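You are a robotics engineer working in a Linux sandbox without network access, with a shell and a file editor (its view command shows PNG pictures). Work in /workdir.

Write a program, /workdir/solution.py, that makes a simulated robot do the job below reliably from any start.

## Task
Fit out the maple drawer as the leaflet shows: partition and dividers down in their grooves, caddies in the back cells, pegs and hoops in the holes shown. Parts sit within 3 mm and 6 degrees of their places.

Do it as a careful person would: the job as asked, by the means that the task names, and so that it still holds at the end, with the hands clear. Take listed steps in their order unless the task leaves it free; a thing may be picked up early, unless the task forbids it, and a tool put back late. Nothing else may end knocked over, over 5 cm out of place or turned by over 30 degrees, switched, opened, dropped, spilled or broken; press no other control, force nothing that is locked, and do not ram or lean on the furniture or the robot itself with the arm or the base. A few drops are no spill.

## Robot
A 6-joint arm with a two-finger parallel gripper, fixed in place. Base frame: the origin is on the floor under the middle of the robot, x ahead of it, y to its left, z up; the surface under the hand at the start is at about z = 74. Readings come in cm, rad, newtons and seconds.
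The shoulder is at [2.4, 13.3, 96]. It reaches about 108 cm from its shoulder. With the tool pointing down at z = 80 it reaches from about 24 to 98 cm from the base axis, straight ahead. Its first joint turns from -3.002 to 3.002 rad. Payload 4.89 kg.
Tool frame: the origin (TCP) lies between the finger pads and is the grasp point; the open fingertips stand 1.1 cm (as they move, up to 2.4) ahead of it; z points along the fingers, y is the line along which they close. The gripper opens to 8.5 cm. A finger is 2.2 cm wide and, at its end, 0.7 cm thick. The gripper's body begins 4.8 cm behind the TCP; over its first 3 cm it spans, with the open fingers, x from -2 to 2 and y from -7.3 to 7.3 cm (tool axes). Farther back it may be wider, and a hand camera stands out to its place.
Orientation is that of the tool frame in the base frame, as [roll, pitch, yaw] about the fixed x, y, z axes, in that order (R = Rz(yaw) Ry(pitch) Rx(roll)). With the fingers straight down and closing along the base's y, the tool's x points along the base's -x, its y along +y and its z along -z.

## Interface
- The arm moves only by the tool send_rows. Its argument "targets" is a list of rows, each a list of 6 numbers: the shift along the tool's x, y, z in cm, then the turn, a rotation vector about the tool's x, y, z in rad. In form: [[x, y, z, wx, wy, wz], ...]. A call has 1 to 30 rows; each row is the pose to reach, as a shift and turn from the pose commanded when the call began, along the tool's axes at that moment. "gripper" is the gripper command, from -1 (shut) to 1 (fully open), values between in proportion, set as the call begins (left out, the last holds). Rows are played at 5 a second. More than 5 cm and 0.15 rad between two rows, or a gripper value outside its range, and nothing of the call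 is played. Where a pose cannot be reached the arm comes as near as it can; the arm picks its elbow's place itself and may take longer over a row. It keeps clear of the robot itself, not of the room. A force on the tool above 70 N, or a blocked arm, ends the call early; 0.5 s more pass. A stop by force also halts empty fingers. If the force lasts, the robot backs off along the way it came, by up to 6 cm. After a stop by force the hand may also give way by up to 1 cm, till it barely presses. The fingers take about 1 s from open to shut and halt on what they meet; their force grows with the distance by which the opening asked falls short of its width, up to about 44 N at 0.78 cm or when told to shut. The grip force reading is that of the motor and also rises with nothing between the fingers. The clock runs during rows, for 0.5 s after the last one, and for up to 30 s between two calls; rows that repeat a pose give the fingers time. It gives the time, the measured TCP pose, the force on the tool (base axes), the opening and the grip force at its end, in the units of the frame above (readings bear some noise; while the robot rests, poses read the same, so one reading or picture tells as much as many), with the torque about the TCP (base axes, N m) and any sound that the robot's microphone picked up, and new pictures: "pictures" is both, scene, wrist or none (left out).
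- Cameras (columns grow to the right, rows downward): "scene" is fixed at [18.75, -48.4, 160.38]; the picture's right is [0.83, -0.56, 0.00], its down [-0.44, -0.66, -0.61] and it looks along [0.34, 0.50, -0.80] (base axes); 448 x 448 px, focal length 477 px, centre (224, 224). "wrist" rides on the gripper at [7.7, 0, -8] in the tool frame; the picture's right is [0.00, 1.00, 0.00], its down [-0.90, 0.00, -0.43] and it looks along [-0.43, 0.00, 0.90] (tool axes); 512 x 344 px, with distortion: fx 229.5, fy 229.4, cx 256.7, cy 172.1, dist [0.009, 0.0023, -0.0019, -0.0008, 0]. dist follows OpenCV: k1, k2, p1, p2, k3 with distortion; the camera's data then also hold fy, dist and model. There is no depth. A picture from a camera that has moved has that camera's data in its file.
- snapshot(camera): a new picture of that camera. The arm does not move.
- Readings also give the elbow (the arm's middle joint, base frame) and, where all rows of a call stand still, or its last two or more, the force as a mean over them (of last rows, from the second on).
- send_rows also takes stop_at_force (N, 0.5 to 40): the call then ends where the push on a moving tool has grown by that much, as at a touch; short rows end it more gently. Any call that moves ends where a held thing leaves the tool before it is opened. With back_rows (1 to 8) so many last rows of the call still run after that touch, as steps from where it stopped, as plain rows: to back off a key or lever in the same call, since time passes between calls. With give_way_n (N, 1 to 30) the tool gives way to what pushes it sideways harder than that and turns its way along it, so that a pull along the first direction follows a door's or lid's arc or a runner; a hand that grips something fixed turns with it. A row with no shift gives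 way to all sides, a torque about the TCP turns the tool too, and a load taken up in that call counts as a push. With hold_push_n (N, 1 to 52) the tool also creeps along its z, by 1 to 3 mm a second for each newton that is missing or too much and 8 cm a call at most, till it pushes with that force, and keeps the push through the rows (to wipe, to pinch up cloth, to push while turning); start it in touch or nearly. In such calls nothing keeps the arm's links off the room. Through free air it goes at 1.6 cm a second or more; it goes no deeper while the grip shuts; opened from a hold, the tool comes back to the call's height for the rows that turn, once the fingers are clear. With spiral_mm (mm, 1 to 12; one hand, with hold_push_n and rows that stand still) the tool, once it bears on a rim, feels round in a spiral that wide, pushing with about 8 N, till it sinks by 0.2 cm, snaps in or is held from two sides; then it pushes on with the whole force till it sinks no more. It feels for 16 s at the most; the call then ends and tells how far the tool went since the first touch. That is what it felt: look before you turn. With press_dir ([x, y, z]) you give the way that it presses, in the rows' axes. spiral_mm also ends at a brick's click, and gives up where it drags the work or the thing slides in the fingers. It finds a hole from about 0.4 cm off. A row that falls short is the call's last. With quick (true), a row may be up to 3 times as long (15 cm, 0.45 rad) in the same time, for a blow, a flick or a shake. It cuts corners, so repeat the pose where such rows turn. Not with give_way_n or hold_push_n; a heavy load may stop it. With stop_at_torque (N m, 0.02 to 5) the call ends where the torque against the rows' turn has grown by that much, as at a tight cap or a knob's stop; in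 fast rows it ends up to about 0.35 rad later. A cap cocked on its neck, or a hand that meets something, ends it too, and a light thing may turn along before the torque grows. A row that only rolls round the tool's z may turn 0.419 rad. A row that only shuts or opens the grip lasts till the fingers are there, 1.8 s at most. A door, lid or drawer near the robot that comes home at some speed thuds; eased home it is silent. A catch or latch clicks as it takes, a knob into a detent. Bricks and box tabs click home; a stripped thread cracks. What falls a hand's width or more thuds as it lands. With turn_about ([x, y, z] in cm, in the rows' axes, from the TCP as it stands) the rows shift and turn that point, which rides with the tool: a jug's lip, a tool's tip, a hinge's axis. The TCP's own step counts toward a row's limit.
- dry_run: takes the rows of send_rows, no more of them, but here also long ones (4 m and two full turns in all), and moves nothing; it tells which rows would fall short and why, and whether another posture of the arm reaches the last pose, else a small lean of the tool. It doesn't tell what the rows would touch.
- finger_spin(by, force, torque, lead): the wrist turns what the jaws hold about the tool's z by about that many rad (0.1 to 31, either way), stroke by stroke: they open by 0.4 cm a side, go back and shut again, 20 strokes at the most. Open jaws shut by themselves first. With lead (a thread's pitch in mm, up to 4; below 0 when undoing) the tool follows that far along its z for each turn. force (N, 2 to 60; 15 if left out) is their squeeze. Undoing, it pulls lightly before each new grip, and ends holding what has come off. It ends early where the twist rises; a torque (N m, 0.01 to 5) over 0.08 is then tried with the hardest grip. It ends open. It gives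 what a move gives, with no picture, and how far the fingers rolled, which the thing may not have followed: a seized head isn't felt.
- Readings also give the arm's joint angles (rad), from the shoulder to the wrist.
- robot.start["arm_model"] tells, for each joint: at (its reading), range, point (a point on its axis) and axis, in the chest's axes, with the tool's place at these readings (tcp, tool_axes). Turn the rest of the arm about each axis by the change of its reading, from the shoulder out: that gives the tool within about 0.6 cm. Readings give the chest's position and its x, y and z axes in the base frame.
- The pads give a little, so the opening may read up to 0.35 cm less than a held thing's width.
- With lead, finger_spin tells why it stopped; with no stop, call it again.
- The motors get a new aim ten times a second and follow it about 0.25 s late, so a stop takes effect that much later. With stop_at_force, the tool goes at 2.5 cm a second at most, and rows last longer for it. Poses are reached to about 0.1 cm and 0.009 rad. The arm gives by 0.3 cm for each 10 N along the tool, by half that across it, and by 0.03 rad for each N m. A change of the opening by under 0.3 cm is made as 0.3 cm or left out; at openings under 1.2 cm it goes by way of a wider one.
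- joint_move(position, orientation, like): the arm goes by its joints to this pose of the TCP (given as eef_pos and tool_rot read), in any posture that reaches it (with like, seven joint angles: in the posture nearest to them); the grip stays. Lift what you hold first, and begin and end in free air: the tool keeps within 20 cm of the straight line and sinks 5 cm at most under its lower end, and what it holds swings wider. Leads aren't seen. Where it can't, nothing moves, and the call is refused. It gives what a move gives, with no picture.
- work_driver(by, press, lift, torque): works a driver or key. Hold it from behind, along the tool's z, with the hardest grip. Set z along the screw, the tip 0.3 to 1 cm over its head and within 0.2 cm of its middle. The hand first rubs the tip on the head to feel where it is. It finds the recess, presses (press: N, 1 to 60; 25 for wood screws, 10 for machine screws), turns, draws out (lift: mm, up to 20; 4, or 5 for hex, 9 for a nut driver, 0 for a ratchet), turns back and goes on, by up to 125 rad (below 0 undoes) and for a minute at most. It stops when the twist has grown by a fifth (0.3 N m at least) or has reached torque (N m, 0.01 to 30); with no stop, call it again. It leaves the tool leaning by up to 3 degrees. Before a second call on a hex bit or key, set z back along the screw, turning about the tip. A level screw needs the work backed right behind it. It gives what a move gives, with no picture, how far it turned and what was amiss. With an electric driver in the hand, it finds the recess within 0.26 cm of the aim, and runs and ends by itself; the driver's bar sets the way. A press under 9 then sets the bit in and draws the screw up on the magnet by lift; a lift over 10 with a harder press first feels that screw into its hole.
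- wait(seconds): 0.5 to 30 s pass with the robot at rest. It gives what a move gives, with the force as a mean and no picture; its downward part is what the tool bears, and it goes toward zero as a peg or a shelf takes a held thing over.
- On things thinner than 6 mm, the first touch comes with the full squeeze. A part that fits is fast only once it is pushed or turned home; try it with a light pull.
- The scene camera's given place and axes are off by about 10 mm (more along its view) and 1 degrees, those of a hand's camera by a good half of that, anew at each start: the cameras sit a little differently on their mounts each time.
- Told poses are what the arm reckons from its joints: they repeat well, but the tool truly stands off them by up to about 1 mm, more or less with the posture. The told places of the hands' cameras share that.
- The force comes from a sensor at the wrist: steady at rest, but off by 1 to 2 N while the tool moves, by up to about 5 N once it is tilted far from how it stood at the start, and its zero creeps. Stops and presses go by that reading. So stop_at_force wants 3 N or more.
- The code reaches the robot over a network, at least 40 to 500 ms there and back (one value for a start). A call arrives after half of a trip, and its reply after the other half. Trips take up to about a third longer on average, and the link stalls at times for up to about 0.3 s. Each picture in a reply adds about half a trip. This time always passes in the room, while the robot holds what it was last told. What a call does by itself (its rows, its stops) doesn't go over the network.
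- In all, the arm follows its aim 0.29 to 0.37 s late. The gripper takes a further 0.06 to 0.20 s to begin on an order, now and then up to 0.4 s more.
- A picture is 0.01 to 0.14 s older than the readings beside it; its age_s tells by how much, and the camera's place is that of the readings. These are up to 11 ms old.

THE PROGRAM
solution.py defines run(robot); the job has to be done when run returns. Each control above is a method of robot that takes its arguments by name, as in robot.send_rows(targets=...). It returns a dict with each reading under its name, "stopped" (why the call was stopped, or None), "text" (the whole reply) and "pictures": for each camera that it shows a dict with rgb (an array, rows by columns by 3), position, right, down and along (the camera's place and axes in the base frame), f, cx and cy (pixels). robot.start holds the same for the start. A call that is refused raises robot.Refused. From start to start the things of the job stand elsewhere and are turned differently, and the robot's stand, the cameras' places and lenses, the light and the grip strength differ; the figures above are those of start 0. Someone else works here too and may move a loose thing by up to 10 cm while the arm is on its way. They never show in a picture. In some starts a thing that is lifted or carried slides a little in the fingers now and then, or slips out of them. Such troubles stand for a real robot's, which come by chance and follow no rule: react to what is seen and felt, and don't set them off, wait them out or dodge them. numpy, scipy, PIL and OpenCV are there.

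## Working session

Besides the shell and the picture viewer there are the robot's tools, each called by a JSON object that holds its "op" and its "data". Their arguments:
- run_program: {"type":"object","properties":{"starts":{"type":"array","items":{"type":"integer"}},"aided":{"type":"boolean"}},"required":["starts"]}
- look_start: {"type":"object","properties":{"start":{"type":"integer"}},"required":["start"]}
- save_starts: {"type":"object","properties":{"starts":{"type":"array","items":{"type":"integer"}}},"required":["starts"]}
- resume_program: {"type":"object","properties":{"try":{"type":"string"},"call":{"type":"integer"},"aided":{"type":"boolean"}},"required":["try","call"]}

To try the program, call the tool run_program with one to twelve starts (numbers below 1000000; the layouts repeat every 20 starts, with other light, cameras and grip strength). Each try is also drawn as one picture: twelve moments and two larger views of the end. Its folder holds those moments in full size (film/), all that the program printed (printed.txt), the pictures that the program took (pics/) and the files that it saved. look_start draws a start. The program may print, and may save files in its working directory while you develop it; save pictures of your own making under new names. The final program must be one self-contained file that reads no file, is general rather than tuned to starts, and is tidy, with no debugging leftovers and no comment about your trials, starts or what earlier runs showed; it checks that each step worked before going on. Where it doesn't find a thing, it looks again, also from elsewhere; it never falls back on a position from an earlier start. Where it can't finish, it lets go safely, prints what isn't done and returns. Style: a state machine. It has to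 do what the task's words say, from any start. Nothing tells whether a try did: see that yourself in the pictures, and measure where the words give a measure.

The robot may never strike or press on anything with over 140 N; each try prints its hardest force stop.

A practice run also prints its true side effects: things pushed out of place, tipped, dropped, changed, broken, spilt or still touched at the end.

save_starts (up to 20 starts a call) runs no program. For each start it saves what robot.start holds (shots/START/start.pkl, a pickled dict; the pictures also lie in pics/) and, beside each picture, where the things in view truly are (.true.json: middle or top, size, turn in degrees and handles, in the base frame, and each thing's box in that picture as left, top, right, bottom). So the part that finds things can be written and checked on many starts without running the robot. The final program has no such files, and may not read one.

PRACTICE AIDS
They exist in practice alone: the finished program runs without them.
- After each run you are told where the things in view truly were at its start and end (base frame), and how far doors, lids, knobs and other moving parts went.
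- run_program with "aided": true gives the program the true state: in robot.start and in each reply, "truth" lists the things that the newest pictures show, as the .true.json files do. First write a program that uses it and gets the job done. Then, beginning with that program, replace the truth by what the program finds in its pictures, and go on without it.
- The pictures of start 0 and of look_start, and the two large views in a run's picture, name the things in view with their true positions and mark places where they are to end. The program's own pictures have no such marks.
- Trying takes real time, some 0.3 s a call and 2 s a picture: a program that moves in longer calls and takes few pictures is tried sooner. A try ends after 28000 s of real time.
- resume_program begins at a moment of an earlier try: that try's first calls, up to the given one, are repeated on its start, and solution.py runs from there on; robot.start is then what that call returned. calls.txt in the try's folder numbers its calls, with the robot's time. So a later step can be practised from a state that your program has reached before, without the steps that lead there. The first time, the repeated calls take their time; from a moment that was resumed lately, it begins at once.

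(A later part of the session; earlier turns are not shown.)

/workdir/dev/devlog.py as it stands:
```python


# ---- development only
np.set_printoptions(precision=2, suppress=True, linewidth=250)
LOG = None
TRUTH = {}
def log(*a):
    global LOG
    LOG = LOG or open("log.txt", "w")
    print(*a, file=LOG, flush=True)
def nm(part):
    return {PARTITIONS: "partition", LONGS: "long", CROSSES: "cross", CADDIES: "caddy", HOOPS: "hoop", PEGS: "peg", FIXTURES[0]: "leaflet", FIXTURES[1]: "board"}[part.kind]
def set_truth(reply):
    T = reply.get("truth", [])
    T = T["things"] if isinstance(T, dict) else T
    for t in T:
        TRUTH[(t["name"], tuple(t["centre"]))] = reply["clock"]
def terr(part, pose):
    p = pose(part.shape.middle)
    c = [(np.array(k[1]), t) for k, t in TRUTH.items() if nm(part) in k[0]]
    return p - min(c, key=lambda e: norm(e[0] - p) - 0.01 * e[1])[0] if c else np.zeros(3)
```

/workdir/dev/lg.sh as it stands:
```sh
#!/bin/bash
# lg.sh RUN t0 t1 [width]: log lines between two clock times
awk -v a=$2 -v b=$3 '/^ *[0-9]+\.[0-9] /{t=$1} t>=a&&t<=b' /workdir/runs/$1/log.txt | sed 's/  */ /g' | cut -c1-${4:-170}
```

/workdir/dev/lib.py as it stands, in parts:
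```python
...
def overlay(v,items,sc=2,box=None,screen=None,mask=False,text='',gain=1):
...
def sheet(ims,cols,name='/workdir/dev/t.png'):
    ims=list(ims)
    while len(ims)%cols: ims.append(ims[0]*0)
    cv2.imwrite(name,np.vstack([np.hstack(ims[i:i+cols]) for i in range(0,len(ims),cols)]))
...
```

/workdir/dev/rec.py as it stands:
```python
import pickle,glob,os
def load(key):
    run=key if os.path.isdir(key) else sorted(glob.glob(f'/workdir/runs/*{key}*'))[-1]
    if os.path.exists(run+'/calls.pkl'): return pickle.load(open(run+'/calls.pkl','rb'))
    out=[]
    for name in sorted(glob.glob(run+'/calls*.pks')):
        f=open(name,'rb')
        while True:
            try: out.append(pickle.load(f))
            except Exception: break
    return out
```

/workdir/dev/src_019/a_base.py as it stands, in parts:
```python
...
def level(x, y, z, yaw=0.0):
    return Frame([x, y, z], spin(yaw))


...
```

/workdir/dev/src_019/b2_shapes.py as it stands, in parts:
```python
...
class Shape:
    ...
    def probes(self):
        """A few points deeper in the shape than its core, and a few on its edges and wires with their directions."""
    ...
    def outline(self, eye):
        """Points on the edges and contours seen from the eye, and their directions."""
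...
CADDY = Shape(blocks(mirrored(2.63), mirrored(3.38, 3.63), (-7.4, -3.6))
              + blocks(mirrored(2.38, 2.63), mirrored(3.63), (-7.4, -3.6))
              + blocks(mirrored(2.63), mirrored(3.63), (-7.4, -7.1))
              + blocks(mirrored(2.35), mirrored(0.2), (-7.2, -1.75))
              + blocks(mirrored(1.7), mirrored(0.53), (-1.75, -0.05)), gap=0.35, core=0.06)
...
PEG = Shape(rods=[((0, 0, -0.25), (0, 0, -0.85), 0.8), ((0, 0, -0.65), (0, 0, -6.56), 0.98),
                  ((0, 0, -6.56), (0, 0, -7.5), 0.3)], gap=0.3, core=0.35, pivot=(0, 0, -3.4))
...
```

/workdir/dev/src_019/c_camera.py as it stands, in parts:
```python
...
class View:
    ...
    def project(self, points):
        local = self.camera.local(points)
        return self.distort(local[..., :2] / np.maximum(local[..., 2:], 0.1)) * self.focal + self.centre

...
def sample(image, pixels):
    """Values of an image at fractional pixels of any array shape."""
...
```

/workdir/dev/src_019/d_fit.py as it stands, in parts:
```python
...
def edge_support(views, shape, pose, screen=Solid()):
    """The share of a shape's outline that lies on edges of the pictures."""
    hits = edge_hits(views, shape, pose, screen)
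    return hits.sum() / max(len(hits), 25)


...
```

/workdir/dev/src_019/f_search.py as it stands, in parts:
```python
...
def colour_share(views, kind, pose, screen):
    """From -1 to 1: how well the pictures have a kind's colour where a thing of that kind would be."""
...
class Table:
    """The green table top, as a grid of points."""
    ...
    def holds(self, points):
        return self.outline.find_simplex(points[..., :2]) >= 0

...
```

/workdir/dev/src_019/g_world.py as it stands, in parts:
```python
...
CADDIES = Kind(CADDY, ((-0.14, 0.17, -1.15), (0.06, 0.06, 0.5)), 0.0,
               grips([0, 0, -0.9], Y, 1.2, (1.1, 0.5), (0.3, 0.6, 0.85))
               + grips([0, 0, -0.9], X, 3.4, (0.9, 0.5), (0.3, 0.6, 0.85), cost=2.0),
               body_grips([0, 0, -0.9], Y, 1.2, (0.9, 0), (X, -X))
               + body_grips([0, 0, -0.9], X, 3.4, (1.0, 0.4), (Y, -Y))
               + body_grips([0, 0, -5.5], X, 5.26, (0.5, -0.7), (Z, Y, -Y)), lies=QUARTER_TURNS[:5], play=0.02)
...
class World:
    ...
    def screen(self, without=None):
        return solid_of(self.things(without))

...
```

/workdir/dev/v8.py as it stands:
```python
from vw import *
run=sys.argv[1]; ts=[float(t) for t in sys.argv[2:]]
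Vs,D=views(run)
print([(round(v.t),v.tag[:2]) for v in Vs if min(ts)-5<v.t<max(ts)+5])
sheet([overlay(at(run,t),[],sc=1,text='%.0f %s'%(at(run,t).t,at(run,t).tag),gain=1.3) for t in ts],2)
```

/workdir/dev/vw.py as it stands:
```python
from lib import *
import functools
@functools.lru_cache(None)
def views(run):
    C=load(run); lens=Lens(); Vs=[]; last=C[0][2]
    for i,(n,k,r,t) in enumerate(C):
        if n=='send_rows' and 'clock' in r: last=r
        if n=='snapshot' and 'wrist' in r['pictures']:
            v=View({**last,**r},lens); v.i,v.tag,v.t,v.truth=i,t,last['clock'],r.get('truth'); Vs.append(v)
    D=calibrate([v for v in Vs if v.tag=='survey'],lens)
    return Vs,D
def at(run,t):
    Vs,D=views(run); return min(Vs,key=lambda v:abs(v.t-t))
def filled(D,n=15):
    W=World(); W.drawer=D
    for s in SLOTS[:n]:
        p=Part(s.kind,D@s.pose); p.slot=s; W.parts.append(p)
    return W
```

View /workdir/runs/019_start126/film.png

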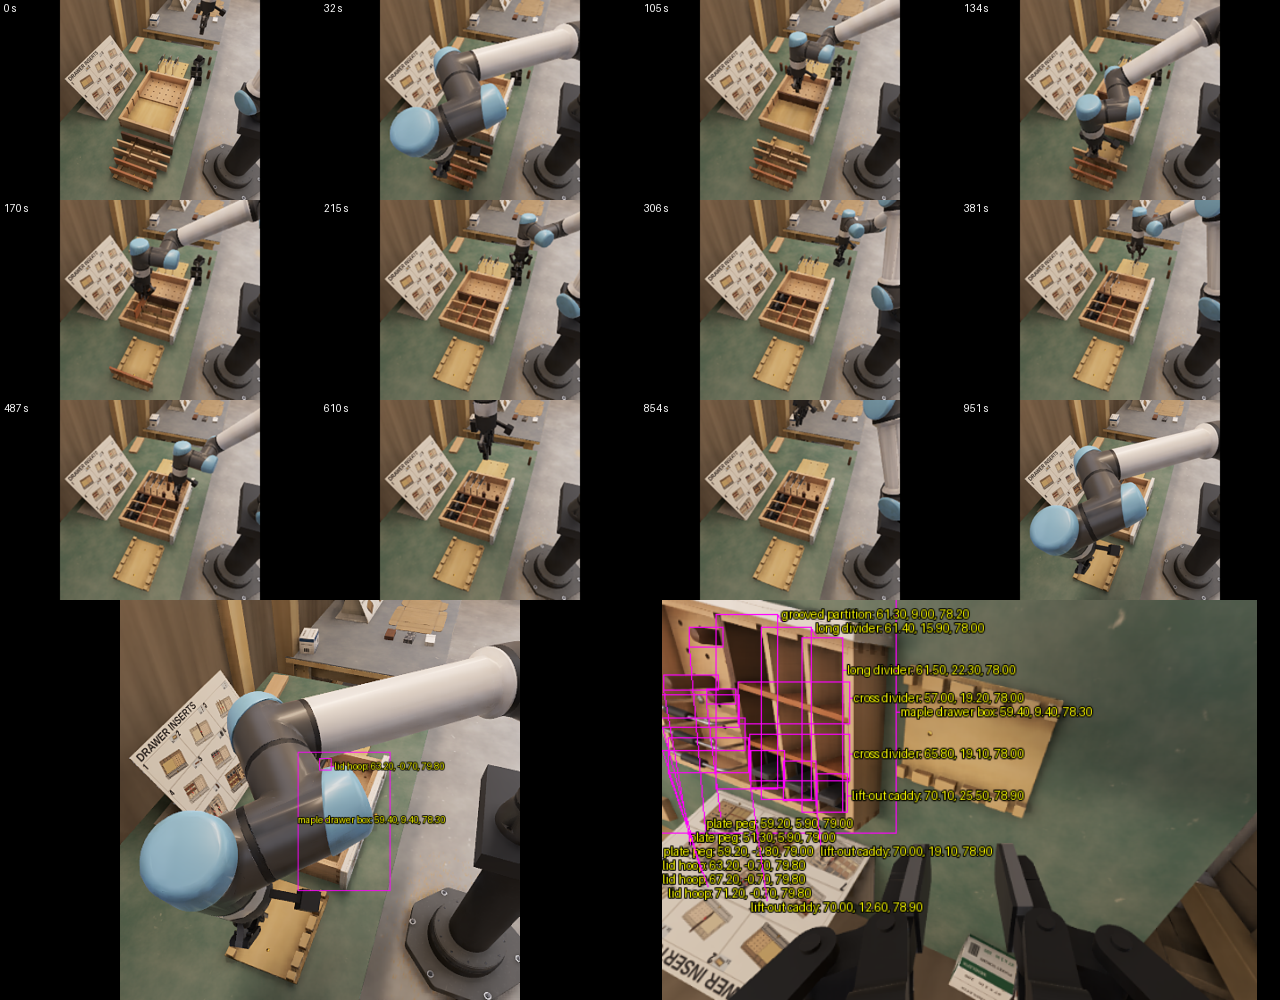

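```bash
cd /workdir/dev; cat > t18.py <<'E'
from vw import *
import lib
run='019_start126'
Vs,D=views(run); V=[v for v in Vs if v.tag=='survey']
T=Table(V); print(T.holds(np.array([[39.8,-38.7,0]])), T.outline.min_bound,T.outline.max_bound)
im=np.uint8(T.top)*150+np.uint8(T.holds(T.points))*100
im=cv2.cvtColor(cv2.resize(im,None,fx=1.9,fy=1.9,interpolation=0),cv2.COLOR_GRAY2BGR); cv2.circle(im,(int(39.8*1.9),int((90-38.7)*1.9)),3,(0,0,255),-1)
pad=np.zeros((344,512,3),np.uint8); pad[:im.shape[0],:im.shape[1]]=im
P=level(39.8,-38.7,81.45)
ims=[pad,overlay(V[1],[(PEG,P)],sc=1),overlay(V[3],[(PEG,P)],sc=1)]
run='019_start127'; Vs,D=views(run); V=[v for v in Vs if 250<v.t<272]
P=level(55.4,0.5,76.22+7.4,np.pi/2)
W=filled(D,5)
for v in V:
    pts=P(CADDY.probes[0]); px=v.project(pts); c=sample(v.colours,px)-v.lens.maple
    print(np.median(c,0),c.std(0),colour_share([v],CADDIES,P,W.screen()),edge_support([v],CADDY,P,W.screen()))
ims+=[overlay(v,[],sc=1) for v in V[:3]]
sheet(ims,3)
E
python t18.py
```

```text
[False] [ 37. -59.] [107.  79.]
[ 0.07 -0.08 -0.19] [0.08 0.08 0.23] -1.0 0.017312036978408555
[ 0.03 -0.02 -0.05] [0.02 0.02 0.08] -1.0 0.036704728635607205
[ 0.   -0.    0.06] [0.01 0.01 0.03] -1.0 0.02972842109226698
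[ 0.02 -0.02 -0.09] [0.07 0.09 0.56] -0.91948533 0.07708309775201617
```

View /workdir/dev/t.png

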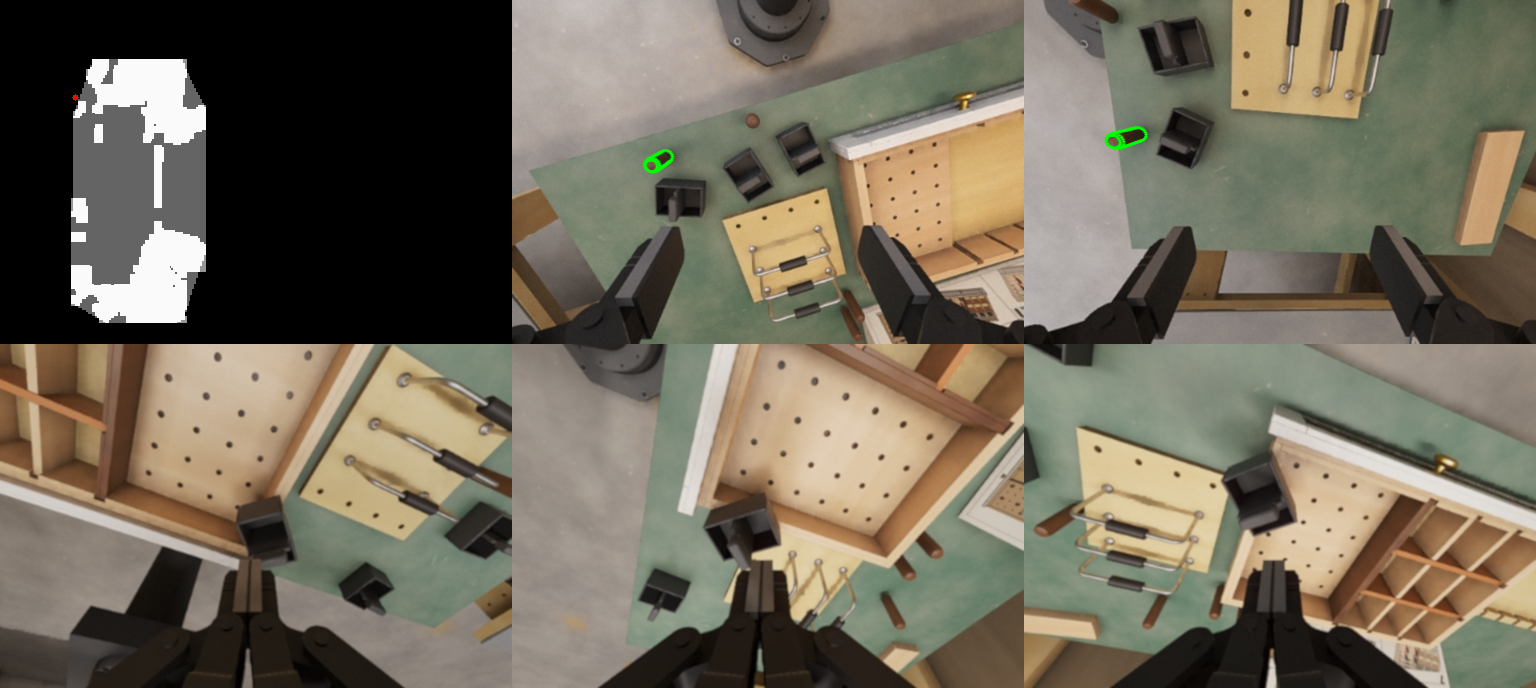

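```bash
cd /workdir; dev/lg.sh 019_start127 336 560 | grep -v "track\|sits\| or \|drawer edges" | head -30;  dev/lg.sh 019_start135 676 800 | grep -v "track\|sits\| or \|drawer edges" | head -30; cd dev; python v8.py 019_start127 344 349 353 357 >/dev/null
```

```text
 338.5 choose caddy [72.15 19.69 90.51] w 2.17
 338.5 search caddy [72.15 19.69 90.51] w 2.17
 find caddy True 0.72,-0.12/0.0*
 357.6 choose caddy [61.42 -5.77 98.99] w 2.17
 357.6 search caddy [61.42 -5.77 98.99] w 2.17
 find caddy True 0.67,-0.07/0.0* 0.67,-0.06/0.0* 0.57,-0.15/0.0*
 384.6 choose caddy [57.7 -8.45 93.42] w 2.17
 384.6 search caddy [57.7 -8.45 93.42] w 2.17
 find caddy False
 find caddy False
 find caddy True
 431.6 choose caddy [ 50.44 57.05 108.03] w 2.17
 431.6 search caddy [ 50.44 57.05 108.03] w 2.17
 find caddy True 0.71,-0.16/0.0*
 474.2 choose caddy [61.47 -5.76 98.98] w 2.17
 474.2 search caddy [61.47 -5.76 98.98] w 2.17
 find caddy True 0.68,0.05/0.0* 0.55,-0.10/0.0*
 501.9 choose caddy [57.68 -8.43 93.49] w 2.17
 501.9 search caddy [57.68 -8.43 93.49] w 2.17
 find caddy False
 find caddy False
 find caddy True
 551.0 choose caddy [ 54.01 52.83 104.48] w 2.17
 551.0 search caddy [ 54.01 52.83 104.48] w 2.17
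 find caddy True 0.70,-0.13/0.0* 0.58,-0.18/0.0*
 676.4 centre peg [53.25 15.83 83.04] w 2.01
 676.4 release peg [53.25 15.83 83.04] w 2.01
 680.3 choose peg [53.32 15.79 90.53] w 2.94
 chose direct [ 1. 0. 0. 1. 16.47] [64.58 -2.4 75. ] [-1. -0. -0.] False err [0. 0. 0.]
 chose detour [ 1. 0. 1. 1. 16.47] [64.58 -2.4 75. ] [-1. -0. -0.] False err [0. 0. 0.]
 chose shove [ 1. 0. 2. 1. 16.47] [64.58 -2.4 75. ] [-1. -0. -0.] True err [0. 0. 0.]
 680.3 shove peg [53.32 15.79 90.53] w 2.94
 shoved False [-10.69 -0.36 -0. ] [-10.69 -0.35 0. ] [0. 0.5 0.6] 
 LOSE [60.59 -4.9 83.39] None None
 728.5 search peg [60.59 -4.9 83.39] w 0.0
 find peg False 0.59,0.77/0.0
 748.0 choose peg [55.59 -6.81 98.97] w 0.0
 chose direct [ 1. 0. 0. 1. 12.92] [55.25 -2.83 74.98] [-1. 0. 0.] False err [0. 0. 0.]
 chose detour [ 1. 0. 1. 1. 12.92] [55.25 -2.83 74.98] [-1. 0. 0.] False err [0. 0. 0.]
 chose shove [ 1. 0. 2. 1. 12.92] [55.25 -2.83 74.98] [-1. 0. 0.] False err [0. 0. 0.]
 748.0 search peg [55.59 -6.81 98.97] w 0.0
 797.8 choose peg [56.02 -2.37 93.44] w 0.0
 chose direct [ 1. 0. 0. 1. 12.89] [55.21 -2.8 74.97] [-1. -0. 0.] False err [0. 0. 0.]
 chose detour [ 1. 0. 1. 1. 12.89] [55.21 -2.8 74.97] [-1. -0. 0.] False err [0. 0. 0.]
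 chose shove [ 1. 0. 2. 1. 12.89] [55.21 -2.8 74.97] [-1. -0. 0.] False err [0. 0. 0.]
 797.8 search peg [56.02 -2.37 93.44] w 0.0
```

View /workdir/dev/t.png

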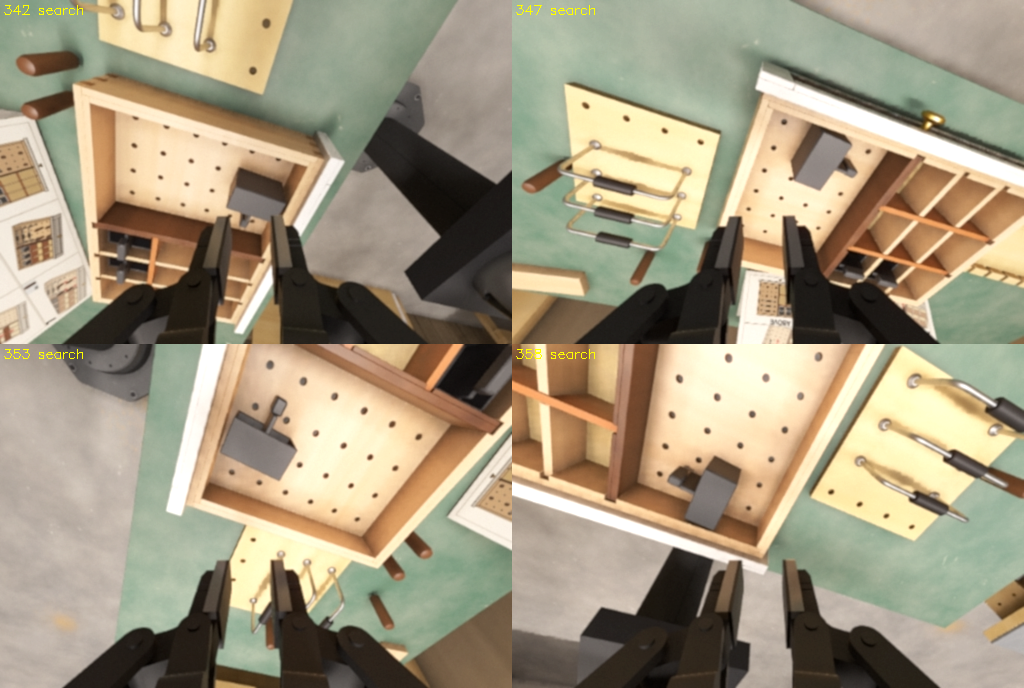

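```bash
cd /workdir; ls; ls dev src; wc -l src/*; cat dev/mk.sh; cat dev/ed.py
```

```text
dev
log.txt
pics
runs
shots
solution.py
src
start0
dev:
a1.py
a2.py
a3.py
a4.py
a5.py
a6.py
a7.py
base.py
base2.py
build.sh
c0.npy
c2.py
cal0.py
cal_007.pkl
cal_008_start28.pkl
cal_008_start29.pkl
cal_008_start30.pkl
cal_008_start31.pkl
cal_008_start32.pkl
cal_008_start33.pkl
cal_008_start34.pkl
cal_008_start35.pkl
cal_008_start36.pkl
cal_008_start37.pkl
cal_008_start38.pkl
cal_008_start39.pkl
cal_s40.pkl
cal_s41.pkl
cal_s42.pkl
cal_s43.pkl
cal_s44.pkl
cal_s45.pkl
cal_s46.pkl
cal_s47.pkl
cal_s48.pkl
cal_s49.pkl
cal_s50.pkl
cal_s51.pkl
cal_s52.pkl
cal_s53.pkl
cal_s54.pkl
cal_s55.pkl
cal_s56.pkl
cal_s57.pkl
cal_s58.pkl
cal_s59.pkl
col.py
cols.pkl
data.py
devlog.py
drop.py
e1.py
ed.py
ev.sh
exp1.py
exp2.py
exp3.py
fake.py
fs.py
g1.py
g2.py
g3.py
geo.py
held.pkl
kin.py
kinds.py
lg.sh
lib.py
m1.py
m2.py
m3.py
m4.py
m5.py
m6.py
m_a.png
m_b.png
mk.sh
mont.py
o.txt
o1.txt
o2.txt
rec.py
s1.py
s2.py
s3.py
set_all.py
set_b.py
show.py
showc.py
src_013
src_015
src_019
sum1.py
sv.py
t.png
t1.png
t1.py
t10.py
t11.py
t12.py
t13.py
t14.py
t15.py
t15a.txt
t15b.txt
t16.py
t17.py
t18.py
t2.png
t2.py
t3.png
t3.py
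t4.png
t4.py
t5.py
t6.py
t7.py
t8.py
t9.py
tail.py
u1.py
u10.py
u11.py
u12.py
u13.py
u14.py
u2.py
u3.py
u4.py
u5.py
u6.py
u7.py
u8.py
u9.py
v1.py
v10.py
v2.py
v3.py
v4.py
v5.py
v6.py
v7.py
v8.py
v9.py
vw.py
w_40.pkl
w_41.pkl
w_42.pkl
w_43.pkl
w_44.pkl
w_45.pkl
w_46.pkl
w_47.pkl
w_48.pkl
w_49.pkl
w_a.png
w_b.png

src:
a_base.py
b2_shapes.py
b_arm.py
c_camera.py
d_fit.py
e_drawer.py
f_search.py
g_world.py
h_plan.py
i_job.py
  105 src/a_base.py
  210 src/b2_shapes.py
  122 src/b_arm.py
  117 src/c_camera.py
   75 src/d_fit.py
   72 src/e_drawer.py
  181 src/f_search.py
  406 src/g_world.py
  201 src/h_plan.py
  394 src/i_job.py
 1883 total
#!/bin/bash
# mk.sh dev|final [extra dev files]
cd /workdir; F="src/a_base.py src/b_arm.py src/b2_shapes.py src/c_camera.py src/d_fit.py src/e_drawer.py src/f_search.py src/g_world.py src/h_plan.py src/i_job.py"
m=$1; shift
if [ $m = dev ]; then cat $F dev/devlog.py "$@" dev/tail.py > solution.py; else cat $F | grep -v '#dev$' > solution.py; fi
python -c "compile(open('solution.py').read(),'s','exec')"; wc -l solution.py
def sub(f,*pairs):
    f='/workdir/src/'+f+'.py' if '/' not in f else f
    s=open(f).read()
    for a,b in pairs:
        assert s.count(a)==1,(f,a,s.count(a))
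        s=s.replace(a,b)
    open(f,'w').write(s)
def cut(f,a,b,new):
    f='/workdir/src/'+f+'.py' if '/' not in f else f
    s=open(f).read(); assert s.count(a)==1,(a,s.count(a)); i=s.index(a); j=s.index(b,i+1) if b else len(s)
    open(f,'w').write(s[:i]+new+s[j:])
```

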